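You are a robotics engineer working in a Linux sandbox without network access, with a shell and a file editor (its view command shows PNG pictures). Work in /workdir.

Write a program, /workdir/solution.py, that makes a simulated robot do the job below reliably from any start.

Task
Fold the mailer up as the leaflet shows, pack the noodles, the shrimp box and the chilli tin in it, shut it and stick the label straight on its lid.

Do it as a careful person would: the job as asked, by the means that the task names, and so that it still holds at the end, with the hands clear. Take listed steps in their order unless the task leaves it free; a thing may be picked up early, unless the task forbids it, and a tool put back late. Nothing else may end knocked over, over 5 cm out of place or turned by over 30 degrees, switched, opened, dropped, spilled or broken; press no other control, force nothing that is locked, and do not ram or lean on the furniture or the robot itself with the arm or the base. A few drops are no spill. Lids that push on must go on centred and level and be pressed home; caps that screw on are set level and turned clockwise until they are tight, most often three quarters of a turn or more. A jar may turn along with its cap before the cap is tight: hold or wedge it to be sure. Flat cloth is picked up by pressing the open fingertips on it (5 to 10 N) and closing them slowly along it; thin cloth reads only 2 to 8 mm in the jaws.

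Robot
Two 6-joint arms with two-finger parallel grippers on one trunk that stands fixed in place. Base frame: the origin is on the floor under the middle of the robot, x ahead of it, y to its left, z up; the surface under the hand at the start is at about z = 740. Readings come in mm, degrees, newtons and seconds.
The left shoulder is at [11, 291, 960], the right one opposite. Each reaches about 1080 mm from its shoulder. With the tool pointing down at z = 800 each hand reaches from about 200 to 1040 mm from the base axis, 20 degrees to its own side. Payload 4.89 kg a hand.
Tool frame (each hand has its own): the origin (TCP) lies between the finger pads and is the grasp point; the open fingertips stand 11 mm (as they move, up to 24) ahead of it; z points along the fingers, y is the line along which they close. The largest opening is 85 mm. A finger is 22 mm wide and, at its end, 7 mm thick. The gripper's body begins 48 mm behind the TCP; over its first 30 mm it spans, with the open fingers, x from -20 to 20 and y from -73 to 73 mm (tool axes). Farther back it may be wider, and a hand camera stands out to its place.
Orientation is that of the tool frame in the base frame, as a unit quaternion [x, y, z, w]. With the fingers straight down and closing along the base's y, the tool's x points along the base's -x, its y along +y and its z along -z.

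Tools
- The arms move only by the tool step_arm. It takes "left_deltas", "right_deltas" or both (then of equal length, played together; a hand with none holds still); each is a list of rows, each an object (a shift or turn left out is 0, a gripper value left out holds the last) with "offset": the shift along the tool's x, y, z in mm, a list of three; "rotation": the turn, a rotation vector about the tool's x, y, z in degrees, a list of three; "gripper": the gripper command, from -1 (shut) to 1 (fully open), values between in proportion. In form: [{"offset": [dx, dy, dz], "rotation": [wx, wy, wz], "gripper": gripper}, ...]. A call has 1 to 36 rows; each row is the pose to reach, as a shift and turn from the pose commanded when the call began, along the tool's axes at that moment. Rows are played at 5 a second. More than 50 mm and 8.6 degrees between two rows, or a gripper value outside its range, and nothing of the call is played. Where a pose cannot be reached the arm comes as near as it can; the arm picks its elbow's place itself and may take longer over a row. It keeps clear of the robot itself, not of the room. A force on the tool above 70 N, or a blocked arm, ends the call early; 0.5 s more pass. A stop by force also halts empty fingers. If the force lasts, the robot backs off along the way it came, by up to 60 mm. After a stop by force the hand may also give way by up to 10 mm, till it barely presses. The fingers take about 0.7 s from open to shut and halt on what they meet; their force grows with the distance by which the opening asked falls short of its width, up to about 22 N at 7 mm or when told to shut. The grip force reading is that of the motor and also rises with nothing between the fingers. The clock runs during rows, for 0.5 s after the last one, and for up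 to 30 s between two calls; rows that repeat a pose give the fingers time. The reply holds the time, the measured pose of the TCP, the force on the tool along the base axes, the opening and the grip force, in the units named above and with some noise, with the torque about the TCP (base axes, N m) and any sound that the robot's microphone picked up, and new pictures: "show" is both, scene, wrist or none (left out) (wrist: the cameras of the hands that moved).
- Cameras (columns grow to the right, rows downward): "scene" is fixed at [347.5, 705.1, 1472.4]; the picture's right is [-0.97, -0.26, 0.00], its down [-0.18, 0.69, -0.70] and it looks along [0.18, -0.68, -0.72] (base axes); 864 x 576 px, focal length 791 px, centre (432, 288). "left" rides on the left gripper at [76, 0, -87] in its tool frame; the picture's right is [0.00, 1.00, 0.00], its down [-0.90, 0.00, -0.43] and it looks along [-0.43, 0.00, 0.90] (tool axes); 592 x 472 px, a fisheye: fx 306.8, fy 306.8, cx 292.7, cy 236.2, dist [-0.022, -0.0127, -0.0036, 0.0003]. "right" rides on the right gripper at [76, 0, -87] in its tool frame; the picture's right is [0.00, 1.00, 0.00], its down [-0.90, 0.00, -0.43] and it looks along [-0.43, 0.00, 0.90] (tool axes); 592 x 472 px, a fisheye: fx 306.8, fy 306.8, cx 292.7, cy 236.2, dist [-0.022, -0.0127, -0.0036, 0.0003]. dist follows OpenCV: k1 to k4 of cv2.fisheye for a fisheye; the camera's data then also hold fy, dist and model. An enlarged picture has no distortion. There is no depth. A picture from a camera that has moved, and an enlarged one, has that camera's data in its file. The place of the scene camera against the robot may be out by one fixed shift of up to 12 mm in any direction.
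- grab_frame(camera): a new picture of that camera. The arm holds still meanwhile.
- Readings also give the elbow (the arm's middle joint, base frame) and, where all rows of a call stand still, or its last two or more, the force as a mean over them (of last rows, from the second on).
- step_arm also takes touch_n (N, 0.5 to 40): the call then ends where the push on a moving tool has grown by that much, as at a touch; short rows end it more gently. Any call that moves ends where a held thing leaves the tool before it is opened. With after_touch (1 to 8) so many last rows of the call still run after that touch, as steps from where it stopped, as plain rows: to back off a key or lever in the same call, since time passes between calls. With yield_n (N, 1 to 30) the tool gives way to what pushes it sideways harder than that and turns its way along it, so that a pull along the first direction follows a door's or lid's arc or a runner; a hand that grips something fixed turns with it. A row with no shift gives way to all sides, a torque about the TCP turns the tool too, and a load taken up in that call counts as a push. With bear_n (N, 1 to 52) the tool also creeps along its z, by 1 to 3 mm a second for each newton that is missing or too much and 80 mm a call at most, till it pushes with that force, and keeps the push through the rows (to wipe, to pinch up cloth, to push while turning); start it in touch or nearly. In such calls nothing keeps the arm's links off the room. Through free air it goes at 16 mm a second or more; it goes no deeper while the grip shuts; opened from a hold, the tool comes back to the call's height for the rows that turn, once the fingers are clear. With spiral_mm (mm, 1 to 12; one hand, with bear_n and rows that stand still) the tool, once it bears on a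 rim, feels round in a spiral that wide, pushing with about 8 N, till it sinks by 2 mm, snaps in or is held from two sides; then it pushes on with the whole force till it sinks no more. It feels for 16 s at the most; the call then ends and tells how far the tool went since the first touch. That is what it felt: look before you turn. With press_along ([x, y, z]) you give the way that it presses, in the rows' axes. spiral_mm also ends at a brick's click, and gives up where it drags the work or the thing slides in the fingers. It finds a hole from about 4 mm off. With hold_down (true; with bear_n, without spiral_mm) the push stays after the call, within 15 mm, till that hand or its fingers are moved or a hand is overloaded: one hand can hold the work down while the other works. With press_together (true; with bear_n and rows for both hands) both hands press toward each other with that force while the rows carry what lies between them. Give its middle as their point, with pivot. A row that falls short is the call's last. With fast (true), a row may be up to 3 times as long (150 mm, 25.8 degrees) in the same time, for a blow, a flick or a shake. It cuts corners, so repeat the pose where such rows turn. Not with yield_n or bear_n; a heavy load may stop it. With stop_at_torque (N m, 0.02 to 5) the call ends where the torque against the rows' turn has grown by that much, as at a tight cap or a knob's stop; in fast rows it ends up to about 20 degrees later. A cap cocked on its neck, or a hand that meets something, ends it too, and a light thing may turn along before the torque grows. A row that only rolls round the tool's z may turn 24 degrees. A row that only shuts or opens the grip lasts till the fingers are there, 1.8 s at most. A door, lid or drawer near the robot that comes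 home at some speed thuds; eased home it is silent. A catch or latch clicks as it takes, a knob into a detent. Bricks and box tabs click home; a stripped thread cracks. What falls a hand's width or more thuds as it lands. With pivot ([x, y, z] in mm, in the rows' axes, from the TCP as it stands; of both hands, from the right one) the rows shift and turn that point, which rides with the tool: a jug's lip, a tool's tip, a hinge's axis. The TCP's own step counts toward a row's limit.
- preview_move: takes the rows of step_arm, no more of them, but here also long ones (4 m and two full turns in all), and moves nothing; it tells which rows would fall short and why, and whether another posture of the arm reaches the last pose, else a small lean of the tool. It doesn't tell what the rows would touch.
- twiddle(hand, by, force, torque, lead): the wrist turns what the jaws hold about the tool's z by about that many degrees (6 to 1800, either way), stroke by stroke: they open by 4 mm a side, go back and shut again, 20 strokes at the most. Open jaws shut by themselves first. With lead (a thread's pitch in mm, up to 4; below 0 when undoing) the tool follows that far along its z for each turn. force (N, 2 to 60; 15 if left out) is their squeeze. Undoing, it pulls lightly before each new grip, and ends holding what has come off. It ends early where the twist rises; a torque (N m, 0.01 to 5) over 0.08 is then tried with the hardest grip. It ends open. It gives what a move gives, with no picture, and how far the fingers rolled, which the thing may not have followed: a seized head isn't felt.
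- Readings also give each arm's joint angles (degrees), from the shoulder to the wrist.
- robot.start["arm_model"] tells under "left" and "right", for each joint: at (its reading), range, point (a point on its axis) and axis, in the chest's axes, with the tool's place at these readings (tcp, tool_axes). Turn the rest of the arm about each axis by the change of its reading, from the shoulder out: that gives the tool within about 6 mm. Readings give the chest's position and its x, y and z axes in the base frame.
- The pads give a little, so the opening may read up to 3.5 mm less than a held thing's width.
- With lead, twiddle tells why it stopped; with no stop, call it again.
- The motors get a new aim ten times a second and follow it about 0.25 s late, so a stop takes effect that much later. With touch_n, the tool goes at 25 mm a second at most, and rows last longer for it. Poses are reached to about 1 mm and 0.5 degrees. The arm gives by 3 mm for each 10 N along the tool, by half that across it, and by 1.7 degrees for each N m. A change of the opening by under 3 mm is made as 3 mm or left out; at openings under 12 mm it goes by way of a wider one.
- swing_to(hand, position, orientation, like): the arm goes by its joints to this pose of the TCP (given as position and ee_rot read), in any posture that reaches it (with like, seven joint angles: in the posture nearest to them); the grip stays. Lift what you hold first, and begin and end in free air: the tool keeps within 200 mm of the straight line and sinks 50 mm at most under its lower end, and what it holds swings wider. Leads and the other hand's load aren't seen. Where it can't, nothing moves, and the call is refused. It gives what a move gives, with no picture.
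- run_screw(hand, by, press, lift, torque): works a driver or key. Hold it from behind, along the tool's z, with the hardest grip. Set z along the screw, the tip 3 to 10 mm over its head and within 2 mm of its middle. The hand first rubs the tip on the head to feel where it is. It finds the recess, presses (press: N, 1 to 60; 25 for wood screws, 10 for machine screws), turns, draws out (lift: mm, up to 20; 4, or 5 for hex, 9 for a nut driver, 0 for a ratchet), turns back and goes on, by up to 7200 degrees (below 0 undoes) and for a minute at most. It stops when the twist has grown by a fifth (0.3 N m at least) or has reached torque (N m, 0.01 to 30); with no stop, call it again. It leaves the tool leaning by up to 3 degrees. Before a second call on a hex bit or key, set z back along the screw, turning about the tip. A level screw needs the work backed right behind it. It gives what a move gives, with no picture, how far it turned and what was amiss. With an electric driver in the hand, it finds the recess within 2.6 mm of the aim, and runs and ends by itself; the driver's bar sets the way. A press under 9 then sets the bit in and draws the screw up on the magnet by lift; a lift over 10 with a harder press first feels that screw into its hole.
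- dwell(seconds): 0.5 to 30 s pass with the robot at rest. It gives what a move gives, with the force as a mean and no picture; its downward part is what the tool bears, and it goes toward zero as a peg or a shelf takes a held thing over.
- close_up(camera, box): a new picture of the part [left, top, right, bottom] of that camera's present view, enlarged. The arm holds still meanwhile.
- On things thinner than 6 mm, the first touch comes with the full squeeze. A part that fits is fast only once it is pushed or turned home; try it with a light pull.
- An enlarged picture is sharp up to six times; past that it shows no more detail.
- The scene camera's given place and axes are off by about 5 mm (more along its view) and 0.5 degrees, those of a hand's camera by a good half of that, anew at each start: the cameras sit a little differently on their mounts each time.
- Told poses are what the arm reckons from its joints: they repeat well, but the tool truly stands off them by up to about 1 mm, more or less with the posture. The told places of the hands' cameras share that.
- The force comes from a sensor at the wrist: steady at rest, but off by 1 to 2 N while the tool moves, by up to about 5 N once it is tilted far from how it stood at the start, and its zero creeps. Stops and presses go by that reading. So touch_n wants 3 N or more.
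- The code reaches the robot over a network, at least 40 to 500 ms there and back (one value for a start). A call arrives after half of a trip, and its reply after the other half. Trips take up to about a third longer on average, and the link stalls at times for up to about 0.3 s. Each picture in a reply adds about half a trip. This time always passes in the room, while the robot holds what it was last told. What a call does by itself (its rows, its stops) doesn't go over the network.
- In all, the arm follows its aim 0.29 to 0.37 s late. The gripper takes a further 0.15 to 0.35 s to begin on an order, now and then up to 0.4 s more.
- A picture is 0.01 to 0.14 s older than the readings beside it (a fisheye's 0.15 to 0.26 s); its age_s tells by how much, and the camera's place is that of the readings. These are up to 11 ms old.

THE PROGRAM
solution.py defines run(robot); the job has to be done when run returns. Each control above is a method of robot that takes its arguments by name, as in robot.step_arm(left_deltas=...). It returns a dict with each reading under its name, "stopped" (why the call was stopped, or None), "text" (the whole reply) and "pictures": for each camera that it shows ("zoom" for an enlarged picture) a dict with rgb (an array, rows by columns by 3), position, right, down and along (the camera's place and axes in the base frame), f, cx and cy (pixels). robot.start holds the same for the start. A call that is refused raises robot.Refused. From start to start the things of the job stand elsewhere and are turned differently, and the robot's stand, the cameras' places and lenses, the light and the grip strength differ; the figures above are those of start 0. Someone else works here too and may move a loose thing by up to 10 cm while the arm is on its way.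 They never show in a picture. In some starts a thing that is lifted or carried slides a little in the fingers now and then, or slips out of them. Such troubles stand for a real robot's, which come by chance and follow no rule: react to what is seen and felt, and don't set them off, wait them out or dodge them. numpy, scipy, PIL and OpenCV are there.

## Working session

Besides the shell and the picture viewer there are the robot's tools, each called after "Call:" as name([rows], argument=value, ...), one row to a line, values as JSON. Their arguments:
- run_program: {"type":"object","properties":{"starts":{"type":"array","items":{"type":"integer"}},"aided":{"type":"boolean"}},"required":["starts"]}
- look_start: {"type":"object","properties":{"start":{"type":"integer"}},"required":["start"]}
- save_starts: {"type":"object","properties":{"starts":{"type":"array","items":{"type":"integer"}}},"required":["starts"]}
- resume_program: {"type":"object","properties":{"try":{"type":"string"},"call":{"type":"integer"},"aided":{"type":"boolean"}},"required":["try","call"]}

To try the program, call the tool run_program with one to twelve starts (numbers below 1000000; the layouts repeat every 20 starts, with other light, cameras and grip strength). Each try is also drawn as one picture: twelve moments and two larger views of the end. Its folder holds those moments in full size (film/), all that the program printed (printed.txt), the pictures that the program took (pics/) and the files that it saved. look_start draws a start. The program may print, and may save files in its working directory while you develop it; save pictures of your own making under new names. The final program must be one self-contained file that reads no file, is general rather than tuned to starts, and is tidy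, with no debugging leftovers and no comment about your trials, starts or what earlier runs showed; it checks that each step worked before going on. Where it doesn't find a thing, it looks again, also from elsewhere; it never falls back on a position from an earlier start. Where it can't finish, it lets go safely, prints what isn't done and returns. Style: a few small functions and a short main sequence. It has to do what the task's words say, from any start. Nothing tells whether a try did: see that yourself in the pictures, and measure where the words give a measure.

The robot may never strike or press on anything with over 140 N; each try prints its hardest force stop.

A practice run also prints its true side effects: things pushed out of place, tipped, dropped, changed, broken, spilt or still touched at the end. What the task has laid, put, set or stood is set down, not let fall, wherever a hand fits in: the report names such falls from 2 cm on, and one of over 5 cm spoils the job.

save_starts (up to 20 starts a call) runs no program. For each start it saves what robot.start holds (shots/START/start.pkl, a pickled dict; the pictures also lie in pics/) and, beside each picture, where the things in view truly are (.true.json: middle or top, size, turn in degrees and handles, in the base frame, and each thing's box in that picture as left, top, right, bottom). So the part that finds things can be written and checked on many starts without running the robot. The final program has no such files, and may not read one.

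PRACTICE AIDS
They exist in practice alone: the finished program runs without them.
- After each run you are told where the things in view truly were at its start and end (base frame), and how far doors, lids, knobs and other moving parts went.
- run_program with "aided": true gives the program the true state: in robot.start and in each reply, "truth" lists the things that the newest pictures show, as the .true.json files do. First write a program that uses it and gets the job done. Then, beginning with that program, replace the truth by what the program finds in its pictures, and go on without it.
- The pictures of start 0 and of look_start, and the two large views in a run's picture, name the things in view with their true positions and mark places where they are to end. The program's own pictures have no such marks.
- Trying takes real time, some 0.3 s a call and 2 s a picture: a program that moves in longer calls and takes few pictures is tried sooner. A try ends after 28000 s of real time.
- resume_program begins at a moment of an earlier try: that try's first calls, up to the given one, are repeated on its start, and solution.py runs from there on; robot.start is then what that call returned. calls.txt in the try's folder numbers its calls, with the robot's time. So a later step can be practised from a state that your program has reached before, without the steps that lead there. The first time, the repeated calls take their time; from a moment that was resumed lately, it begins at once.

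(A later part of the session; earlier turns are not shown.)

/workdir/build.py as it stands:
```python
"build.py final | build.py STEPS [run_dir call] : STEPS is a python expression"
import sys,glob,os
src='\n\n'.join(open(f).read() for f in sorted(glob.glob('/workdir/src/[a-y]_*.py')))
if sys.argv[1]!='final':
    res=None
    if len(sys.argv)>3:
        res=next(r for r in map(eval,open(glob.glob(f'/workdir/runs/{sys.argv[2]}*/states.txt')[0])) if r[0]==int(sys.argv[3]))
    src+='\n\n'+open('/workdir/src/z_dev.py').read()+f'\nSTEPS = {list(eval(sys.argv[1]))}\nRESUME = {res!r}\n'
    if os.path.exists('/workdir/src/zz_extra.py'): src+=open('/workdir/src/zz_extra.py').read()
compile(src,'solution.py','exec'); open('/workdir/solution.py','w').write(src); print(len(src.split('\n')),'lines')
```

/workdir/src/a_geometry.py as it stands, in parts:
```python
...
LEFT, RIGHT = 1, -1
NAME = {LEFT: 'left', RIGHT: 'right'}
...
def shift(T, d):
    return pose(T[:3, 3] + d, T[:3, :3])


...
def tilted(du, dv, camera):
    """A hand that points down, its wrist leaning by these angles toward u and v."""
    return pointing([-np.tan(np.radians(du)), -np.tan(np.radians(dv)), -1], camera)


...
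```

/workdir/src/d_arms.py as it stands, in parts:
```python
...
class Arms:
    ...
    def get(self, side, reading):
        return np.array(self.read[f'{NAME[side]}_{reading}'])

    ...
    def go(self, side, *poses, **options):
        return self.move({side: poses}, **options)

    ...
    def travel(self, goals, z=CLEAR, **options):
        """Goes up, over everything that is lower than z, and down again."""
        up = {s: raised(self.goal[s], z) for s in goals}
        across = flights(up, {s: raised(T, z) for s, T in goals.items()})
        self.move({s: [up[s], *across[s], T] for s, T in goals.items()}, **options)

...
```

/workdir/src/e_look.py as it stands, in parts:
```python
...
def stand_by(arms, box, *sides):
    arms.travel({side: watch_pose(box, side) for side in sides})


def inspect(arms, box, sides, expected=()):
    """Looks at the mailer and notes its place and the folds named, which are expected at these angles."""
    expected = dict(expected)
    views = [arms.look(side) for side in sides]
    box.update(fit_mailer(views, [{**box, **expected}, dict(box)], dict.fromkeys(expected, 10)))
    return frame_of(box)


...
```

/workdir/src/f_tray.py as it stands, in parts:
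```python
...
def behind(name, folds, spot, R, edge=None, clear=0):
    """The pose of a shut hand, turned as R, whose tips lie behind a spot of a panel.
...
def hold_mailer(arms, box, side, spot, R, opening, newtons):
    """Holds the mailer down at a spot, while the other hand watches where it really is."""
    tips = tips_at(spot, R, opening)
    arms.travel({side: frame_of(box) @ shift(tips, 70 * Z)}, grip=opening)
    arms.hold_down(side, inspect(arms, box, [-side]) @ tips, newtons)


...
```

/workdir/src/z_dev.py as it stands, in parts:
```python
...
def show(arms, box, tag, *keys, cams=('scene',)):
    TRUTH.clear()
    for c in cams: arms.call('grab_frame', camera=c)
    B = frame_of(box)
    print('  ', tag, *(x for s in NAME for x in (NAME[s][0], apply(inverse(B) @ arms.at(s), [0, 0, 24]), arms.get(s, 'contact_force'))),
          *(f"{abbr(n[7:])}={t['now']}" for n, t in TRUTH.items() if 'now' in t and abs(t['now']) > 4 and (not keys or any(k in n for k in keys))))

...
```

```bash
cd /workdir && cat src/g_pack.py src/h_lid.py src/i_label.py src/j_main.py src/z_dev.py; ls src
```

```text
# ---------------------------------------------------------------- packing

def place_tray(arms, box, x, y):
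    lead_mailer(arms, box, RIGHT, x, y)
    arms.let_go(RIGHT)
    stand_by(arms, box, LEFT, RIGHT)
    inspect(arms, box, NAME, {'back wall': 90, 'front wall': 90})


def steady(arms, box, side):
    """Holds the tray down by the top of a side wall, unless that hand does so already."""
    R = tilted(0, side * 25, side * Y)
    if gap(arms.at(side), frame_of(box) @ tips_at((-18, side * 103, 72), R, 60))[0] > 12:
        stand_by(arms, box, -side)
        hold_mailer(arms, box, side, (-18, side * 103, 72), R, 60, 35)
        inspect(arms, box, [-side])


def pick(arms, name):
    """Takes one of the goods with the right hand, after a last look from close by."""
    depth, _, height = GOODS[name][0]
    tips = tips_at((0, 0, height - 10), tilted(0, 0, -Y), depth)
    thing = find(arms, name, [arms.look(RIGHT)])
    arms.travel({RIGHT: thing_frame(thing) @ shift(tips, (0, -50, 110))}, z=TABLE + 150, grip=72)
    grip = thing_frame(find(arms, name, [arms.look(RIGHT)])) @ tips
    arms.travel({RIGHT: shift(grip, 25 * Z)}, z=TABLE + 150)
    if arms.go(RIGHT, grip, step=5, touch_n=6):
        raise Failed(f'a finger came down on something beside the {name}')
    if abs(arms.grip(RIGHT, depth - 8, 3) - depth) > 4:
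        raise Failed(f'the {name} is not between the fingers')
    arms.loads[RIGHT] = name
    return grip


def in_tray(arms, box, name, floor):
    thing = spot_good(name, arms.look(RIGHT), floor)
    return thing and np.all(np.abs(apply(inverse(frame_of(box)), [thing['x'], thing['y'], 0])[:2]) < (45, 70))


def pack(arms, box, name, floor):
    """Lays one of the goods in the middle of the tray, on what lies there up to this height."""
    depth, _, height = GOODS[name][0]
    steady(arms, box, LEFT)

    def held(u, v, h):
        return frame_of(box) @ tips_at((u, v, h + height - 10), tilted(-2, 0, -Y), depth)

    if arms.goal[RIGHT][2, 3] > CLEAR and in_tray(arms, box, name, TABLE + floor):
        return
    grip = pick(arms, name)
    way = [shift(grip, 25 * Z), held(-35, -200, 38), held(-35, -200, 92), held(-35, 0, 92), held(1, 0, 88)]
    arms.go(RIGHT, *way, step=35)
    arms.go(RIGHT, held(1, 0, max(floor - 2, 18)), step=5, touch_n=6)
    if arms.goal[RIGHT][2, 3] - held(1, 0, floor)[2, 3] > 19:
        arms.go(RIGHT, *way[::-1], step=35)
        raise Failed(f'the {name} does not go into the tray')
    arms.loads.clear()
    arms.grip(RIGHT, depth + 4)
    arms.go(RIGHT, held(1, 0, 88), held(-35, -60, 130))
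    if not in_tray(arms, box, name, TABLE + floor):
        raise Failed(f'the {name} is not seen in the tray')
# ---------------------------------------------------------------- shutting

def fold_wing(arms, box, side):
    """Sweeps a wing forward with one finger, then pinches it flat on the lid; it springs back square."""
    name, R = f'{NAME[side]} wing', tilted(0, side * 60, side * Y)
    steady(arms, box, -side)
    B = frame_of(box)

    def swept(angle, clear=0):
        P = placed(name, {'back wall': 90, 'lid': np.interp(angle, [0, 20, 50, 90], [0, 7, 7, 2]), name: angle})
        u, v = np.interp(angle, [40, 90], [182.5, 189.5]), np.interp(angle, [40, 90], [137, 129])
        finger = np.interp(angle, [0, 45, 90], [42.5, 39, 36.5]) * X + 11 * R[:, 0]
        return B @ tips_at(apply(P, [u, side * v, -1.5 - clear]) + finger, R, 60)

    def at(u, v):
        return B @ tips_at((u, side * v, 128), R, 60)

    arms.travel({side: back(swept(0, 8), 70)}, grip=60)
    arms.go(side, swept(0, 8))
    arms.go(side, *map(swept, range(10, 91, 10)), at(50, 80), at(55, 68), at(58.5, 58), step=15)
    arms.grip(side, 0, 4)
    arms.grip(side, 70, 1)
    arms.go(side, at(50, 75), at(45, 110), shift(at(45, 170), 40 * Z), step=30)
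    stand_by(arms, box, side)
    inspect(arms, box, [side], {name: 94})
    if box[name] < 80:
        raise Failed(f'the {name} does not stay folded')


def lid_folds(slope, flap=0):
    return {'back wall': 90, 'lid': 90 - slope, 'flap': flap}


def crease_flap(arms, box):
    """Pinches the flap and bends it forward, so that it leans out over the tray."""
    steady(arms, box, RIGHT)

    def bent(slope, flap):
        P = placed('flap', lid_folds(slope, flap))
        R = pointing(-spin(15 * P[:3, 2]) @ P[:3, 0], Y)
        return frame_of(box) @ tips_at(apply(P, [292.5, 10, 0]), R)

    start = 90 - box.get('lid', 0), box.get('flap', 0)
    arms.travel({LEFT: back(bent(*start), 50)}, grip=50)
    arms.pinch(LEFT, bent(*start))
    arms.go(LEFT, *(bent(90 + min(flap / 3, 20), flap) for flap in np.linspace(start[1], 82, 13)), rest=2)
    arms.go(LEFT, bent(100, 65), bent(92, 55))
    arms.let_go(LEFT, 40)
    stand_by(arms, box, LEFT)
    inspect(arms, box, [LEFT], {'lid': 0, 'flap': 39})
    if box['flap'] < 25:
        raise Failed('the flap does not stay bent')


CUP = 52


def finger_on(name, folds, u, lean, end):
    """The left hand, open by CUP, with its front (-1) or rear (1) fingertip on the outside of a panel."""
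    P, R = placed(name, folds), tilted(-lean, 4, Y)
    way = end * np.sign(R[0, 1])
    corners = np.array([[x * a, way * (CUP / 2 + y), z] for x, y, z in ((11, 0, 0), (11, 6.5, 0), (7, 12.5, -6))
                        for a in (-1, 1)]) @ R.T
    lowest = corners[np.argmax(corners @ P[:3, 2])]
    return tips_at(apply(P, [u, 25, -1.5]) - lowest * [1, 0, 1], R, CUP)


def shut_lid(arms, box):
    """Cups the flap and the lid in the open hand, tucks the flap behind the front wall, and presses."""
    steady(arms, box, RIGHT)
    B = frame_of(box)

    def cupped(slope, flap):
        lean = np.degrees(np.arcsin((43 * np.sin(np.radians(flap)) + 2) / CUP)) - slope
        return B @ finger_on('flap', lid_folds(slope, flap), 297.5, max(lean, 0), -1)

    slopes = 85, 76, 68, 60, 53, 47, 41, 26
    flaps = 52, 66, 80, 93, 104, 112, 116, 116
    first = min(85, 90 - box['lid'] - 4)
    arms.travel({LEFT: shift(cupped(first, box['flap']), (15, 0, 25))}, grip=CUP)
    arms.go(LEFT, *(cupped(s, np.interp(s, slopes[::-1], flaps[::-1])) for s in np.linspace(first, 26, 24)), step=8)
    arms.go(LEFT, *(B @ finger_on('lid', lid_folds(slope), 134.5 + u, 25, 1)
                    for slope, u in ((24, 80), (20, 92), (12, 100), (2, 104))), step=8)
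    arms.bear(LEFT, 12)
    arms.rise(LEFT, 90)
    stand_by(arms, box, LEFT)
    box.update({'lid': 50, 'flap': 55})
    inspect(arms, box, [LEFT], {'lid': 90, 'flap': 90})
    if box['lid'] < 85:
        raise Failed('the lid does not stay shut')
# ---------------------------------------------------------------- labelling

LABEL_ON_LID = level(-1, -22, 78, 0)


def label_grip(turn, dip=35):
    """The left hand, turned to come from the left, on the label's near left corner, which it bends up by dip."""
    aside = np.sin(np.radians(turn))
    flat = tips_at((-26.3 - 11 * aside, 30 - 4 * aside, 0), spin(-turn * Z) @ pointing(X, -Y))
    return about(-15.3 * X, dip * Y) @ flat


def take_label(arms):
    """Pinches the label where it juts out from the feeder and peels it off. Returns the hand's turn."""
    label = find(arms, 'label', [arms.look(LEFT)])
    arms.travel({LEFT: pose((label['x'] - 20, label['y'] + 15, FEEDER + 110), tilted(0, 0, -Y))}, grip=38)
    L = thing_frame(find(arms, 'label', [arms.look(LEFT)]))

    def way(turn):
        return [L @ shift(label_grip(turn), d) for d in ((-24, 0, 60), (-24, 0, 0), (0, 0, 0))]

    turn = next((t for t in (0, 30, 45, 60) if arms.reaches(LEFT, way(t))), None)
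    if turn is None:
        raise Failed('the label is out of reach')
    above, before, grip = way(turn)
    arms.fly({LEFT: above})
    arms.go(LEFT, before, step=20)
    if arms.go(LEFT, grip, step=5, touch_n=6):
        raise Failed('the fingers do not get round the label')
    arms.grip(LEFT, 0, 3)
    arms.go(LEFT, shift(grip, L[:3, :3] @ (1, -2, 14)), step=2)
    arms.go(LEFT, shift(grip, L[:3, :3] @ (1, -2, 90)), step=15)
    return turn


def lay_label(arms, L, turn):
    """Sets the far edge of the hanging label on the lid, and swings the rest down about that edge."""
    def held(height):
        ahead = 61.3 - np.sqrt(61.3 ** 2 - min(height, 47) ** 2)
        return L @ shift(label_grip(turn, np.interp(height, [1, 36], [55, 35])), (ahead, 0, height))

    for T in (arms.goal[LEFT], held(90)):
        arms.fly({LEFT: shift(T, max(0, 570 - T[0, 3]) * X)})
    arms.go(LEFT, held(90), held(70))
    arms.go(LEFT, *map(held, (54, 47, 42, 36, 30, 23, 15, 5, 1)), step=5, rest=1)
    arms.let_go(RIGHT, 60)
    arms.travel({RIGHT: L @ tips_at((5, -25, 50), tilted(0, -35, -Y))}, z=TABLE + 140, grip=0)
    arms.hold_down(RIGHT, L @ tips_at((5, -5, 3), tilted(0, -35, -Y)), 12)
    arms.grip(LEFT, 12, 3)
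    arms.go(LEFT, back(held(1), 30), step=3)
    arms.go(LEFT, back(held(1), 70), step=8)


def smooth_label(arms, L):
    """Presses the label down all over with the shut right hand."""
    for u, v in product((-31, 0, 31), (-31, 0, 31)):
        tips = L @ tips_at((u, v, 0), tilted(0, -10, -Y))
        arms.go(RIGHT, raised(arms.goal[RIGHT], tips[2, 3] + 20), shift(tips, 20 * Z), shift(tips, 8 * Z))
        arms.go(RIGHT, shift(tips, -5 * Z), step=4, touch_n=8)


def stick_label(arms, box):
    steady(arms, box, RIGHT)
    L = frame_of(box) @ LABEL_ON_LID
    lay_label(arms, L, take_label(arms))
    stand_by(arms, box, LEFT)
    smooth_label(arms, L)
    stand_by(arms, box, RIGHT)
    wanted = {'x': L[0, 3], 'y': L[1, 3], 'z': L[2, 3], 'yaw': yaw_of(L)}
    if not any(settle_label(arms.look(side), wanted) for side in NAME):
        raise Failed('the label is not seen straight on the lid')
# ---------------------------------------------------------------- the job

def retreat(arms):
    """Sets down what a hand carries, lets go and draws both hands clear."""
    for side in NAME:
        with suppress(Failed):
            if arms.loads.pop(side, None):
                arms.go(side, shift(arms.goal[side], -150 * Z), step=5, touch_n=5)
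            if arms.goal[side][2, 3] < CLEAR:
                arms.let_go(side, min(arms.get(side, 'grip_width') + 15, 85))
                arms.go(side, raised(arms.goal[side], CLEAR))


def attempt(arms, box, step, *arguments):
    """Does a step; if it fails, lets go, sees how the mailer stands now and tries again."""
    for tries_left in (2, 1, 0):
        try:
            return step(arms, box, *arguments)
        except Failed as trouble:
            print(f'Trouble: {trouble}.')
            retreat(arms)
            if not tries_left:
                raise
        if box:
            stand_by(arms, box, LEFT, RIGHT)
            inspect(arms, box, NAME, {name: box[name] for name in PANELS if name in box})


def plan(edge, low, high):
    """The steps of the job, given the table's edge and the range of y that is free."""
    middle = (low + high) / 2
    y = min(low + 290, middle + 25)
    return {
        'fold the front wall': (fold_front, edge, y),
        'fold the back wall': (fold_back,),
        'fold the right side': (fold_side, RIGHT, edge + 120, y),
        'fold the left side': (fold_side, LEFT, edge + 120, min(y, high - 330)),
        'place the tray': (place_tray, max(edge + 140, 450), middle),
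        'pack the noodles': (pack, 'noodles', 3),
        'pack the shrimp box': (pack, 'shrimp box', 20),
        'pack the chilli tin': (pack, 'chilli tin', 36),
        'fold the right wing': (fold_wing, RIGHT),
        'fold the left wing': (fold_wing, LEFT),
        'crease the flap': (crease_flap,),
        'shut the lid': (shut_lid,),
        'stick on the label': (stick_label,),
    }


def run(robot):
    arms, box = Arms(robot), {}
    steps = plan(0, 0, 0)
    try:
        steps = plan(*attempt(arms, box, survey))
        for name in list(steps):
            attempt(arms, box, *steps[name])
            del steps[name]
    except (Failed, robot.Refused) as trouble:
        retreat(arms)
        print(f"Stopped, as {trouble}. Not done: {', '.join(steps)}.")
# ================================================================ development only
import time, traceback
np.set_printoptions(precision=1, suppress=True, linewidth=200)
TRUTH, CALLS = {}, [0]
_call, _inspect, _attempt, _spot, _misfit = Arms.call, inspect, attempt, spot, misfit

def call(self, control, **a):
    r = _call(self, control, **a); CALLS[0] += 1
    for t in r.get('truth') or []: TRUTH[t['name']] = t
    if r['stopped'] and 'as was asked' not in r['stopped']: print('    stop', CALLS[0], r['stopped'][:100])
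    for l in r['text'].split('\n'):
        if 'out of reach' in l or 'heard' in l: print('    ', CALLS[0], l[:200])
    return r
Arms.call = call

def reaches(self, side, poses):
    text = self.robot.preview_move(**{f'{NAME[side]}_deltas': deltas(self.goal[side], poses)})['text']; CALLS[0] += 1
    print('    preview', text[:300].replace('\n', ' | '))
    return REACH(text)
REACH = lambda text: 'short' not in text
Arms.reaches = reaches

def tname(n): return 'mailer ' + {'flap': 'tuck flap'}.get(n, n.replace('wing', 'lid wing'))
def abbr(k): return ''.join(w[0] for w in k.split()).upper() if ' ' in k else k
LAST = [0]
def misfit(v, s):
    LAST[0] = _misfit(v, s)
    if LAST[0] >= 0.03: print('    misfit', round(LAST[0], 3), {abbr(k): round(x) for k, x in s.items() if isinstance(k, str)})
    return LAST[0]

def inspect(arms, box, sides, expected=()):
    TRUTH.clear(); t0 = time.process_time()
    B = _inspect(arms, box, sides, expected)
    m = TRUTH.get('mailer')
    err = np.array([box['x'] - m['centre'][0], box['y'] - m['centre'][1], (box['yaw'] - m['yaw']) % 180 - 90]) if m else ''
    print('  see', CALLS[0], np.array([box[k] for k in ('x', 'y', 'yaw')]), 'err', err, f'mf {LAST[0]:.3f} {time.process_time() - t0:.1f}s',
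          *(f"{abbr(k)}={box[k]:.0f}/{TRUTH.get(tname(k), {}).get('now', '?')}" for k in dict(expected)))
    return B

def spot(name, view):
    r = _spot(name, view); t = TRUTH.get(name)
    print('  spot', CALLS[0], name, r and np.array([r['x'], r['y'], r['z'], r['yaw'], r['merit']]), r and t and np.array([r['x'] - t['centre'][0], r['y'] - t['centre'][1], (r['yaw'] - t['yaw'] + 45) % 90 - 45]))
    return r

def show(arms, box, tag, *keys, cams=('scene',)):
    TRUTH.clear()
    for c in cams: arms.call('grab_frame', camera=c)
    B = frame_of(box)
    print('  ', tag, *(x for s in NAME for x in (NAME[s][0], apply(inverse(B) @ arms.at(s), [0, 0, 24]), arms.get(s, 'contact_force'))),
          *(f"{abbr(n[7:])}={t['now']}" for n, t in TRUTH.items() if 'now' in t and abs(t['now']) > 4 and (not keys or any(k in n for k in keys))))

def attempt(arms, box, step, *a):
    print(f"== {step.__name__} {a and np.array(a)} call {CALLS[0]} t {arms.read.get('t')}")
    r = _attempt(arms, box, step, *a)
    if r: STATE['plan'] = [float(x) for x in r]; print('  plan', np.array(r), 'mounts', np.array([[arms.mounts[s, i] for i in range(6)] for s in NAME]).round(1).tolist())
    STATE.update(box={k: float(x) for k, x in box.items()}, mounts={k: float(x) for k, x in arms.mounts.items()})
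    open('states.txt', 'a').write(repr((CALLS[0], step.__name__, STATE)) + '\n')
    return r

STATE = {}
def run(robot):
    if RESUME:
        CALLS[0] = RESUME[0] + 1; STATE.update(RESUME[2]); robot.start.update(robot.dwell(seconds=0.5))
    arms, box = Arms(robot), dict(STATE.get('box', {}))
    arms.mounts.update(STATE.get('mounts', {}))
    if RESUME:
        arms.unsure.update(NAME); [arms.reckon(s) for s in NAME]
    try:
        steps = list(plan(*(STATE.get('plan') or attempt(arms, box, survey))).values())
        for i in STEPS: attempt(arms, box, *steps[i])
        EXTRA(arms, box)
    except (Failed, robot.Refused) as trouble:
        print('GAVE UP', trouble); traceback.print_exc(limit=-2)
    print('end call', CALLS[0], 't', arms.read.get('t'))
EXTRA = lambda arms, box: None
a_geometry.py
b_mailer.py
c_sight.py
d_arms.py
e_look.py
f_tray.py
g_pack.py
h_lid.py
i_label.py
j_main.py
z_dev.py
```

```bash
cd /workdir && cat src/c_sight.py; cat dev.py; cat tmp/mf.py; cat mont.py
```

```text
# ---------------------------------------------------------------- seeing

class View:
    """A picture from a hand's camera, with the error of that camera's mount."""

    def __init__(self, side, picture, mounts):
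        self.side, self.lens, self.mounts = side, picture, mounts
        axes = np.column_stack([picture[k] for k in ('right', 'down', 'along')])
        self.told = pose(picture['position'], axes)
        self.rgb = cv2.GaussianBlur(np.float32(picture['rgb']), (0, 0), 0.7)
        r, g, b = cv2.split(self.rgb)
        self.tint = g - r
        self.green = np.float32((g - np.maximum(r, b)) / (g + 10) > 0.1)
        warm, vivid = (r > 1.06 * g) & (g > 1.12 * b) & (r > 60), (r - b) / (r + 1)
        self.wood = np.float32(warm & (vivid > 0.65 * np.median(np.append(vivid[warm], 0))))

    def camera(self, state=()):
        errors = {**self.mounts, **dict(state)}
        error = [errors.get((self.side, i), 0) for i in range(6)]
        return self.told @ pose(error[:3], spin(error[3:]))

    def project(self, points, state=()):
        p, lens = apply(inverse(self.camera(state)), points), self.lens
        radius = np.hypot(p[..., 0], p[..., 1]) + 1e-9
        angle = np.minimum(np.arctan2(radius, p[..., 2]), 1.35)
        scale = angle * np.polyval([*lens['dist'][::-1], 1], angle ** 2) / radius
        return p[..., :2] * scale[..., None] * [lens['f'], lens['fy']] + [lens['cx'], lens['cy']]

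    def flattened(self, image, xs, ys, z):
        """An image of this view laid onto a level plane: rows along x, columns along y."""
        return sample(image, self.project(np.stack(np.meshgrid(xs, ys, [z], indexing='ij'), -1)[:, :, 0]))


def sample(image, pixels):
    pixels = np.float32(pixels)
    return cv2.remap(image, pixels[..., 0], pixels[..., 1], cv2.INTER_LINEAR)


def match_rim(view, state, carry, rim, outward, span, strength):
    """Pairs the points of a rim with the best edge within span pixels across it."""
    at, beyond, along = (view.project(apply(carry(state), rim + d), state)
                         for d in (0, outward, np.cross(outward, Z)))
    normal = (along - at) @ [[0, 1], [-1, 0]]
    normal *= (np.sign(np.sum(normal * (beyond - at), 1)) / np.linalg.norm(normal, axis=1))[:, None]
    steps = np.arange(-span - 0.5, span + 0.6, 0.5)
    edge, allowed = strength(lambda d: at[:, None] + (steps[:, None] + d) * normal[:, None])
    before, here, after = edge[:, :-2], edge[:, 1:-1], edge[:, 2:]
    peaks = allowed[:, 1:-1] & (here >= before) & (here > after) & (here > 0)
    best = np.arange(len(rim)), np.argmax(peaks * here / (span + np.abs(steps[1:-1])), 1)
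    bend = np.maximum(2 * here - before - after, 1e-6)
    offset = steps[1:-1][best[1]] + 0.25 * ((after - before) / bend)[best]
    found = peaks.any(1)
    return view, carry, rim[found], (at + offset[:, None] * normal)[found], normal[found]


def refine(views, state, spread, matcher, spans):
    """Fits the named parts of a state, each within about its spread, to the edges in the views.

    Returns the new state and how far, in pixels, each edge that was found misses it."""
    keys, sigma = list(spread), np.array(list(spread.values()), float)
    start = np.array([state.get(k, 0) for k in keys], float)

    def state_at(x):
        return {**state, **dict(zip(keys, start + x * sigma))}

    def misses(x, matches):
        trial = state_at(x)
        return np.concatenate([0.7 * x] + [
            np.sum((view.project(apply(carry(trial), rim), trial) - seen) * normal, 1)
            for view, carry, rim, seen, normal in matches if len(rim)])

    x = np.zeros(len(keys))
    for span in spans:
        matches = [m for view in views for m in matcher(view, state_at(x), span)]
        x = least_squares(misses, x, args=(matches,), loss='cauchy', f_scale=span / 3, max_nfev=8).x
    return state_at(x), np.abs(misses(x, matches)[len(keys):])


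def panel_pose(name, state):
    return frame_of(state) @ tipped(state.get('tip', 0)) @ placed(name, state)


def silhouette(view, state):
    mask = np.zeros(view.green.shape, np.float32)
    for name, (rim, _) in RIMS.items():
        outline = view.project(apply(panel_pose(name, state), rim), state)
        cv2.fillPoly(mask, [np.int32(np.round(outline * 16))], 1, shift=4)
    return mask


def mailer_edges(view, state, span):
    """Matches the mailer's silhouette to places where green card borders on the table."""
    covered = silhouette(view, state)

    def strength(across):
        free = sample(covered, across(3).mean(1, keepdims=True)) < 0.5
        allowed = free & (sample(view.green, across(-2.5)) > 0.5) & (sample(view.wood, across(2.5)) > 0.5)
        return sample(view.tint, across(-0.5)) - sample(view.tint, across(0.5)), allowed

    for name, (rim, outward) in RIMS.items():
        carry = partial(panel_pose, name)
        face = np.sign(apply(inverse(carry(state)), view.camera(state)[:3, 3])[2])
        yield match_rim(view, state, carry, rim + 1.5 * face * Z, outward, span, strength)


def cover_green(views, state, spread):
    """Moves the named parts of a state until the silhouette covers green and leaves the wood."""
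    def merit(trial):
        strain = sum(((trial.get(k, 0) - state.get(k, 0)) / s) ** 2 for k, s in spread.items())
        return sum(np.vdot(silhouette(v, trial), v.green - v.wood) for v in views) - 20 * strain

    best, top = state, merit(state)
    for stride in (2, 1, 0.5, 0.25, 0.1):
        for _ in range(12):
            before = best
            for key, way in product(spread, (stride, -stride)):
                trial = {**best, key: best.get(key, 0) + way * spread[key]}
                value = merit(trial)
                if value > top:
                    best, top = trial, value
            if best is before:
                break
    return best


def misfit(views, state):
    """The share of the silhouette on which the pictures clearly disagree with a state."""
    wrong, area, near = 0, 1, np.ones((5, 5))
    for view in views:
        covered = silhouette(view, state)
        _, blobs = cv2.connectedComponents(np.uint8(view.green))
        card = view.green * np.isin(blobs, blobs[covered * view.green > 0])
        wrong += np.sum(cv2.erode(covered, near) * view.wood + (1 - cv2.dilate(covered, near)) * card)
        area += np.sum(covered * (view.green + view.wood))
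    return wrong / area if area > 2000 else 1


def fit_mailer(views, guesses, spread):
    """The state of the mailer that the views show. It may have been moved since it was last seen."""
    near, wide = {'x': 8, 'y': 8, 'yaw': 3, **spread}, {'x': 60, 'y': 60, 'yaw': 15}
    for (turn, moved), guess in product(((0, {}), (0, wide), (35, wide), (-35, wide)), guesses):
        rough = {k: v for k, v in {**near, **moved}.items() if isinstance(k, str)}
        guess = cover_green(views, {**guess, 'yaw': guess['yaw'] + turn}, rough)
        fit, _ = refine(views, guess, near, mailer_edges, (10, 5, 3, 2))
        if misfit(views, fit) < 0.03:
            return fit
    raise Failed('the mailer is not seen in the shape that it should have')


def table_edge(views):
    """How far ahead the table begins."""
    xs, ys, votes = np.arange(180, 700), np.arange(-300, 400, 5), 0
    for view in views:
        floor = np.float32(view.rgb.max(2) > 12) - view.wood - view.green
        before, after = (cv2.blur(view.flattened(image, xs + d, ys, TABLE), (1, 15))
                         for image, d in ((floor, -8), (view.wood, 7)))
        votes = votes + np.sum(np.clip(before + after - 1, 0, 1), 1)
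    if votes.max() < 25:
        raise Failed("the table's edge is not seen")
    return xs[np.argmax(votes)]


# The goods: their size along u, v and h, and the range of their hue.
GOODS = {
    'noodles': ((50, 120, 17), (305, 348)),
    'shrimp box': ((50, 85, 16), (15, 42)),
    'chilli tin': ((54, 54, 16), (348, 373)),
}
BOARD, FEEDER = TABLE + 10, TABLE + 75
LABEL_RIM = rim_of(mirrored([(-46, 46), (46, 46)]))


def thing_frame(thing):
    return level(thing['x'], thing['y'], thing['z'], thing['yaw'])


def search(view, z, yaws, layers):
    """Slides stencils over images that are laid flat at height z; yields the best places in turn.

    A layer is an image, the region (a function of u and v) in which it counts, and its weight."""
    xs, ys = np.arange(200, 1000, 3), np.arange(-700, 700, 3)
    x, y = np.mgrid[-90:91:3, -90:91:3]
    flat, merit = [view.flattened(np.float32(image), xs, ys, z) for image, _, _ in layers], []
    for yaw in yaws:
        u, v, _ = np.moveaxis(np.stack([x, y, 0 * x], -1) @ spin(yaw * Z), -1, 0)
        merit.append(sum(weight * cv2.filter2D(image, -1, region(u, v) / region(u, v).sum())
                         for image, (_, region, weight) in zip(flat, layers)))
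    merit = np.array(merit)
    for _ in range(12):
        k, i, j = np.unravel_index(np.argmax(merit), merit.shape)
        yield {'x': xs[i], 'y': ys[j], 'z': z, 'yaw': yaws[k], 'merit': merit[k, i, j]}
        merit[:, np.hypot(xs[:, None] - xs[i], ys - ys[j]) < 90] = -np.inf


def spot_good(name, view, floor=BOARD):
    """Finds one of the goods by its colour, or None."""
    (depth, width, height), (low, high) = GOODS[name]
    hue, vivid, light = cv2.split(cv2.cvtColor(view.rgb / 255, cv2.COLOR_RGB2HSV))
    pale = np.median(vivid[view.wood > 0]) + 0.04 if name == 'shrimp box' else 0.2
    own = np.clip((vivid - pale) / 0.12, 0, 1) * ((hue - low) % 360 < high - low) * (light > 0.3)

    def out(u, v):
        return np.hypot(u, v) - 27 if depth == width else np.maximum(abs(u) - depth / 2, abs(v) - width / 2)

    def coloured(u, v):
        return (out(u, v) < 0) & (abs(v) >= (52 if name == 'noodles' else 0))

    thing = next(search(view, floor + height / 2, [0] if depth == width else range(-90, 90, 4),
                        [(own, coloured, 1), (own, lambda u, v: abs(out(u, v) - 9) < 6, -1)]))
    if thing['merit'] < 0.45:
        return None
    around = apply(thing_frame(thing), rim_of(mirrored([(-depth / 2 - 15, width / 2), (depth / 2 + 15, width / 2)]))[0])
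    if floor == BOARD and sample(view.wood * (1 - own), view.project(around)[None]).mean() > 0.6:
        return spot_good(name, view, TABLE)
    return {**thing, 'z': floor}


def label_edges(view, label, span):
    """Matches the label's rim to places where white borders on something darker."""
    white = view.rgb.min(2)

    def strength(across):
        edge = sample(white, across(-0.7)) - sample(white, across(0.7))
        return edge, edge > 8

    def carry(state):
        return thing_frame(state) @ pose(R=(1 + state.get('bloom', 0)) * np.eye(3))

    yield match_rim(view, label, carry, *LABEL_RIM, span, strength)


def settle_label(view, label):
    """The exact place of the label, if it lies about where it is expected, else None."""
    spread = {'x': 8, 'y': 8, 'yaw': 6, 'bloom': 0.02}
    fit, misses = refine([view], label, spread, label_edges, (10, 5, 2.5))
    return fit if np.sum(misses < 1) > 0.75 * len(LABEL_RIM[0]) and abs(fit['bloom']) < 0.08 else None


def spot_label(view):
    """Finds the white label that juts out from its dark feeder, or None."""
    def out(u, v):
        return np.maximum(abs(u), abs(v)) - 46

    white = np.where(view.rgb.max(2) > 12, view.rgb.min(2), 128)
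    layers = [(white, lambda u, v: abs(out(u, v) + 4) < 4, 1), (white, lambda u, v: abs(out(u, v) - 4) < 4, -1)]
    for guess in search(view, FEEDER, range(-42, 43, 6), layers):
        label = guess['merit'] > 45 and settle_label(view, guess)
        if label:
            return label
    return None
import json,glob,numpy as np,cv2,vis,os
np.set_printoptions(precision=1,suppress=True,linewidth=220)
def load(*names):
    ns={}
    for f in sorted(glob.glob('/workdir/src/[a-y]_*.py')):
        if not names or os.path.basename(f)[0] in names: exec(compile(open(f).read(),f,'exec'),ns)
    return ns
def truth(k):
    T={}
    for f in glob.glob(f'/workdir/shots/{k}/pics/*.true.json'):
        for t in json.load(open(f))['things']: T[t['name']]=t
    return T
def draw(ns,view,state,scale=2):
    im=cv2.resize(view.lens['rgb'],None,fx=scale,fy=scale,interpolation=cv2.INTER_CUBIC)[:,:,::-1].copy()
    for n in ns['RIMS']:
        q=(view.project(ns['apply'](ns['panel_pose'](n,state),ns['RIMS'][n][0]),state)+.5)*scale-.5
        cv2.polylines(im,[np.int32(q*8)],True,(255,0,255),1,cv2.LINE_AA,3)
    return im
"mf.py run pic state-expr : overlay of the misfit"
import sys; sys.path.insert(0,'/workdir')
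from dev import *
ns=load(); globals().update(ns)
def getstate(run,call=None):
    rs=[eval(l) for l in open(glob.glob(f'/workdir/runs/{run}*/states.txt')[0])]
    return [r for r in rs if call is None or r[0]<=call][-1][2]
def view(run,n,mounts):
    f=glob.glob(f'/workdir/runs/{run}*/pics/{n:03d}_*.png')[0]
    return View(1 if 'left' in f else -1,vis.load(f),mounts)
def overlay(v,st):
    im=draw(ns,v,st,1); c=silhouette(v,st); near=np.ones((5,5))
    im[cv2.erode(c,near)*v.wood>0]=(0,0,255); im[(1-cv2.dilate(c,near))*v.green>0]=(255,0,0); return im
if __name__=='__main__':
    run=sys.argv[1]; ims=[]
    for n in eval(sys.argv[2]):
        S=getstate(run,eval(sys.argv[4]) if len(sys.argv)>4 else None); v=view(run,n,S['mounts']); st={**S['box'],**eval(sys.argv[3])}
        ims+=[v.lens['rgb'][:,:,::-1],overlay(v,st)]; print(misfit([v],st))
    cv2.imwrite('/workdir/tmp/o.png',np.vstack([np.hstack(ims[i:i+2]) for i in range(0,len(ims),2)]))
import sys,cv2,numpy as np
out,cols,w=sys.argv[1],int(sys.argv[2]),int(sys.argv[3])
ims=[cv2.imread(f) for f in sys.argv[4:]]
ims=[cv2.resize(i,(w,int(w*i.shape[0]/i.shape[1])),interpolation=cv2.INTER_AREA) for i in ims]
H=max(i.shape[0] for i in ims); ims=[cv2.copyMakeBorder(i,0,H-i.shape[0],0,0,0) for i in ims]
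while len(ims)%cols: ims.append(ims[0]*0)
cv2.imwrite(out,np.vstack([np.hstack(ims[i:i+cols]) for i in range(0,len(ims),cols)]))
```

```bash
cd /workdir && cat runs/050_start3/printed.txt; cat runs/050_start3/calls.txt | awk '{print substr($0,1,110)}' | tail -45
```

```text
== survey () call 0 t 0.0
  spot 6 label [631.4 340.  815.  -33.5  76.6] [0.4 2.  0.5]
  spot 6 noodles [ 680.  -382.   750.     2.     0.8] [ 3. -3. -1.]
  spot 6 shrimp box [ 590.  -376.   750.    -2.     0.8] [ 2. -1.  0.]
  spot 6 chilli tin [ 500.  -382.   750.     0.     0.9] [-1. -1. -1.]
  plan [ 381.  -294.   237.3] mounts [[3.3, 3.0, -3.4, -0.3, -0.0, 0.2], [-1.3, 1.9, 7.8, 0.3, -0.0, 0.2]]
== fold_front [381  -4] call 7 t 14.0
  see 10 [551.3 -31.2  28.3] err [-0.7  0.8  0.3] mf 0.008 0.4s
  see 19 [507.3  -9.2   6.8] err [ 0.3  0.8 -0.2] mf 0.006 0.7s
  see 22 [496.  -5.   2.] err [ 0.  0. -0.] mf 0.006 0.5s
  see 25 [492.6  -3.7   0.7] err [-0.4  0.3 -0.3] mf 0.006 0.5s
  see 28 [491.4  -3.1   0.9] err [-0.6  0.9 -0.1] mf 0.010 0.2s
  see 38 [494.   -2.9   1.3] err [-1.   1.1  0.3] mf 0.005 1.1s FW=79/78.7 LFE=-13/-12.4 RFE=-13/-12.4
== fold_back () call 38 t 83.3
  see 40 [493.8  -3.3   1.3] err [-1.2  0.7  0.3] mf 0.010 0.2s
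  see 55 [488.7  -3.2   0.8] err [-2.3  0.8 -0.2] mf 0.004 1.1s tip=14/? BW=14/? FW=71/71.6
  see 57 [488.9  -3.2   0.8] err [-2.1  0.8 -0.2] mf 0.008 0.3s
  see 61 [489.3  -3.3   0.8] err [ 0.3  0.7 -0.2] mf 0.006 0.3s BW=13/13.2
  see 70 [486.9  -3.2   1.1] err [-1.1  0.8  0.1] mf 0.004 2.0s BW=79/? FW=72/? LBE=-11/-10.2 RBE=-12/-10.2
end call 70 t 166.8
26 47.5 s step_arm
27 53.3 s step_arm
28 53.5 s grab_frame
29 55.1 s step_arm
30 57.4 s step_arm
31 60.1 s step_arm
32 65.1 s step_arm
33 67.8 s step_arm
34 75.2 s step_arm
35 78.0 s step_arm
36 83.3 s step_arm
37 83.5 s grab_frame
38 83.8 s grab_frame
39 89.8 s step_arm
40 90.0 s grab_frame
41 91.6 s step_arm
42 94.0 s step_arm
43 96.6 s step_arm
44 100.1 s step_arm
45 101.5 s step_arm
46 103.8 s step_arm
47 107.2 s step_arm
48 108.8 s step_arm
49 110.3 s step_arm
50 112.7 s step_arm
51 114.8 s step_arm
52 116.0 s step_arm
53 119.5 s step_arm
54 119.7 s grab_frame
55 120.0 s grab_frame
56 124.7 s step_arm
57 124.9 s grab_frame
58 126.5 s step_arm
59 128.9 s step_arm
60 131.5 s step_arm
61 131.9 s grab_frame
62 139.8 s step_arm
63 141.2 s step_arm
64 148.6 s step_arm
65 152.5 s step_arm
66 156.3 s step_arm
67 158.7 s step_arm
68 166.8 s step_arm
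69 167.0 s grab_frame
70 167.4 s grab_frame
```

View /workdir/runs/050_start3/film.png

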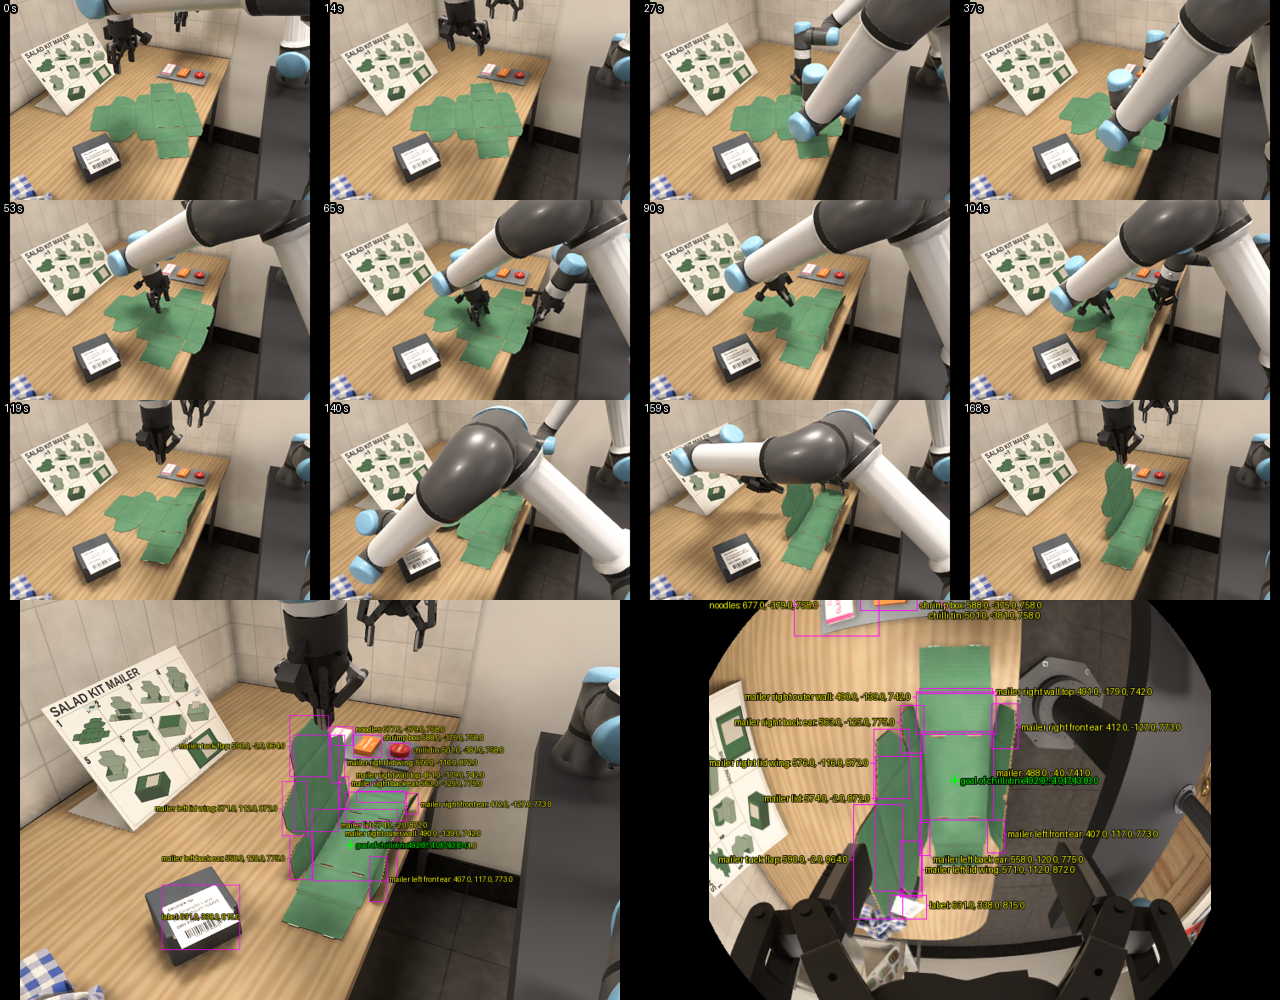

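```bash
cd /workdir && cat > src/zz_extra.py <<'EOF'
def EXTRA(arms, box):
    hold_mailer(arms, box, RIGHT, (0, -215, 3), tilted(0, -8, -Y), 85, 25)
    box['tip'] = 0
    B = inspect(arms, box, [LEFT], {'back wall': box['back wall']})
    def pushed(angle, u=117, v=-10, du=26, dv=26):
        return B @ behind('flap', {'back wall': angle}, (u, v), tilted(du, dv, -Y), (u, 83))
    start = (box['back wall'] - 8, 285, 65, 0, 55)
    arms.travel({LEFT: shift(pushed(*start), 45 * B[:3, 1] + 10 * Z)}, grip=0)
    arms.go(LEFT, pushed(*start), step=20)
    stages = [start, (100, 285, 65, 0, 55), (125, 285, 50, 26, 26), (132, 117, -10, 26, 26)]
    arms.go(LEFT, *(pushed(*w) for a, b, n in zip(stages, stages[1:], (7, 8, 8)) for w in np.linspace(a, b, n)))
    arms.go(LEFT, *map(pushed, range(135, 157, 3)), rest=2)
    for top in (159, 162, 165, 168, 171, 174):
        arms.go(LEFT, pushed(top), rest=2)
        show(arms, box, str(top), cams=('scene', 'right'))
        if np.linalg.norm(arms.get(LEFT, 'contact_force')) > 40: break
    arms.go(LEFT, *(pushed(t, du=np.interp(t, [110, 150], [52, 26]), dv=np.interp(t, [110, 150], [33, 26]))
                    for t in range(160, 79, -5)))
    arms.go(LEFT, shift(arms.goal[LEFT], B[:3, :3] @ [60, 40, 80]))
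    stand_by(arms, box, LEFT, RIGHT)
    inspect(arms, box, NAME, {'back wall': 88, 'front wall': 80, 'left back ear': -19, 'right back ear': -19})
EOF
python build.py '[]' 050_start3 70
```

```text
1263 lines
```

Call:
resume_program(try="050_start3", call=70, aided=true)

```text
start 3: the program ran to its end; ended at 223 s after 34 calls; force stops 0; side effects: none; picture: runs/051_start3/film.png
truly, at the start (base frame, mm): mailer middle [552.0, -32.0, 741.0], turned -62.0 degrees; noodles middle [677.0, -379.0, 758.0], turned -87.0 degrees; mailer inside top [556.0, -30.0, 743.0], turned -62.0 degrees; shrimp box middle [588.0, -375.0, 758.0], turned -92.0 degrees; chilli tin middle [501.0, -381.0, 758.0], turned -89.0 degrees; label middle [631.0, 338.0, 815.0], turned -124.0 degrees; goods board middle [589.0, -380.0, 745.0], turned -89.0 degrees; mailer left lid wing middle [669.0, 162.0, 741.0], turned to 0.0 degrees (shut 90.0, open 0.0); mailer left back ear middle [579.0, 122.0, 741.0], turned to 0.0 degrees (shut 90.0, open 0.0); mailer lid middle [723.0, 61.0, 741.0], turned to -0.0 degrees (shut 90.0, open 0.0); mailer back wall middle [638.0, 15.0, 741.0], turned to -0.0 degrees (shut 90.0, open 0.0); label feeder middle [662.0, 317.0, 777.0], turned -124.0 degrees; mailer right inner wall middle [654.0, -220.0, 741.0], turned to 0.0 degrees (shut 90.0, open 0.0); mailer left outer wall middle [488.0, 87.0, 741.0], turned to 0.0 degrees (shut 90.0, open 0.0); mailer left wall top middle [469.0, 122.0, 741.0], turned to 0.0 degrees (shut 90.0, open 0.0); mailer tuck flap middle [805.0, 105.0, 741.0], turned to -0.0 degrees (shut 90.0, open 0.0)
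truly, at the end (base frame, mm): mailer middle [487.0, -4.0, 742.0], turned -89.0 degrees; noodles middle [677.0, -379.0, 758.0], turned -87.0 degrees; mailer inside top [491.0, -4.0, 743.0], turned -89.0 degrees; shrimp box middle [588.0, -375.0, 758.0], turned -92.0 degrees; chilli tin middle [501.0, -381.0, 758.0], turned -89.0 degrees; label middle [631.0, 338.0, 815.0], turned -124.0 degrees; mailer tuck flap middle [512.0, -3.0, 964.0], turned to 0.5 degrees (shut 90.0, open 0.0); mailer left lid wing middle [525.0, 112.0, 873.0], turned to 0.1 degrees (shut 90.0, open 0.0); mailer right lid wing middle [530.0, -117.0, 873.0], turned to 0.0 degrees (shut 90.0, open 0.0); mailer lid middle [527.0, -3.0, 873.0], turned to 0.2 degrees (shut 90.0, open 0.0); mailer left back ear middle [557.0, 114.0, 779.0], turned to -39.5 degrees (shut 90.0, open 0.0); mailer right back ear middle [563.0, -118.0, 779.0], turned to -39.5 degrees (shut 90.0, open 0.0); mailer right front ear middle [409.0, -128.0, 772.0], turned to -12.0 degrees (shut 90.0, open 0.0); mailer left front ear middle [404.0, 116.0, 772.0], turned to -11.7 degrees (shut 90.0, open 0.0); mailer right wall top middle [491.0, -179.0, 742.0], turned to -0.1 degrees (shut 90.0, open 0.0); mailer left wall top middle [483.0, 171.0, 742.0], turned to 0.1 degrees (shut 90.0, open 0.0)
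truly, parts that move: mailer left lid wing turns from 90 (shut) to 0 (open) degrees: 0 at the start, 0 to 0.1 on the way, 0.1 at the end; mailer left back ear turns from 90 (shut) to 0 (open) degrees: 0 at the start, -74.5 to 0.1 on the way, -39.5 at the end; mailer lid turns from 90 (shut) to 0 (open) degrees: -0 at the start, -11.5 to 1.4 on the way, 0.2 at the end; mailer back wall turns from 90 (shut) to 0 (open) degrees: -0 at the start, -0 to 161.3 on the way, 98.9 at the end; mailer right inner wall turns from 90 (shut) to 0 (open) degrees: 0 at the start, -0.5 to 0.2 on the way, 0.2 at the end; mailer left outer wall turns from 90 (shut) to 0 (open) degrees: 0 at the start, 0 to 0.4 on the way, 0.3 at the end; mailer left wall top turns from 90 (shut) to 0 (open) degrees: 0 at the start, 0 to 0.1 on the way, 0.1 at the end; mailer tuck flap turns from 90 (shut) to 0 (open) degrees: -0 at the start, -0 to 0.5 on the way, 0.5 at the end
  see 73 [487.2  -2.9   1.1] err [-0.8  1.1  0.1] mf 0.005 0.3s
  see 77 [487.2  -2.9   1.1] err [-0.8  1.1  0.1] mf 0.004 0.3s BW=79/78.9
   159 l [ 15.8 -10.5  34.7] [10.5 -0.2 16. ] r [   1.9 -211.2   -9.6] [-4.3  0.1 25.4] BW=149.5 FW=71.5 RBE=-31.2 LBE=-31.2 RFE=-12.3
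   162 l [ 14.4 -10.4  32.9] [ 8.2 -1.7 18.8] r [   1.9 -211.2   -9.6] [-3.8  0.2 25.4] BW=152.3 FW=71.5 RBE=-42.0 LBE=-42.0 RFE=-12.3
   165 l [ 12.7 -10.5  29.5] [ 8.7 -2.  15.6] r [   1.9 -211.2   -9.6] [-3.8  0.6 25. ] BW=156.1 FW=68.3 RBE=-56.2 LBE=-56.2 RFE=-12.3
   168 l [ 11.2 -10.7  26.2] [ 7.  -0.6 14.6] r [   1.9 -211.2   -9.6] [-4.   0.1 25.6] BW=159.1 lid=-7.7 FW=68.2 LBE=-67.2 RBE=-67.2 RFE=-12.3
   171 l [ 10.9 -10.4  25.3] [ 6.2 -0.2 17.9] r [   1.9 -211.2   -9.6] [-3.6  0.1 25.1] BW=160.3 lid=-9.8 FW=68.1 LBE=-71.3 RBE=-71.3 RFE=-12.3
   174 l [ 10.4 -10.7  24.1] [ 5.5  0.3 22.6] r [   1.9 -211.2   -9.6] [-3.7  0.3 25.6] BW=161.3 lid=-11.5 FW=68.0 LBE=-74.5 RBE=-74.5 RFE=-12.3
    misfit 0.051 {'x': 486, 'y': -3, 'yaw': 1, 'FW': 68, 'LFE': -13, 'RFE': -13, 'tip': 0, 'BW': 136, 'LBE': -5, 'RBE': -4}
  see 104 [486.1  -3.1   1.4] err [-0.9  0.9  0.4] mf 0.016 2.9s BW=102/? FW=68/? LBE=-42/-39.5 RBE=-42/-39.5
end call 104 t 221.8
```

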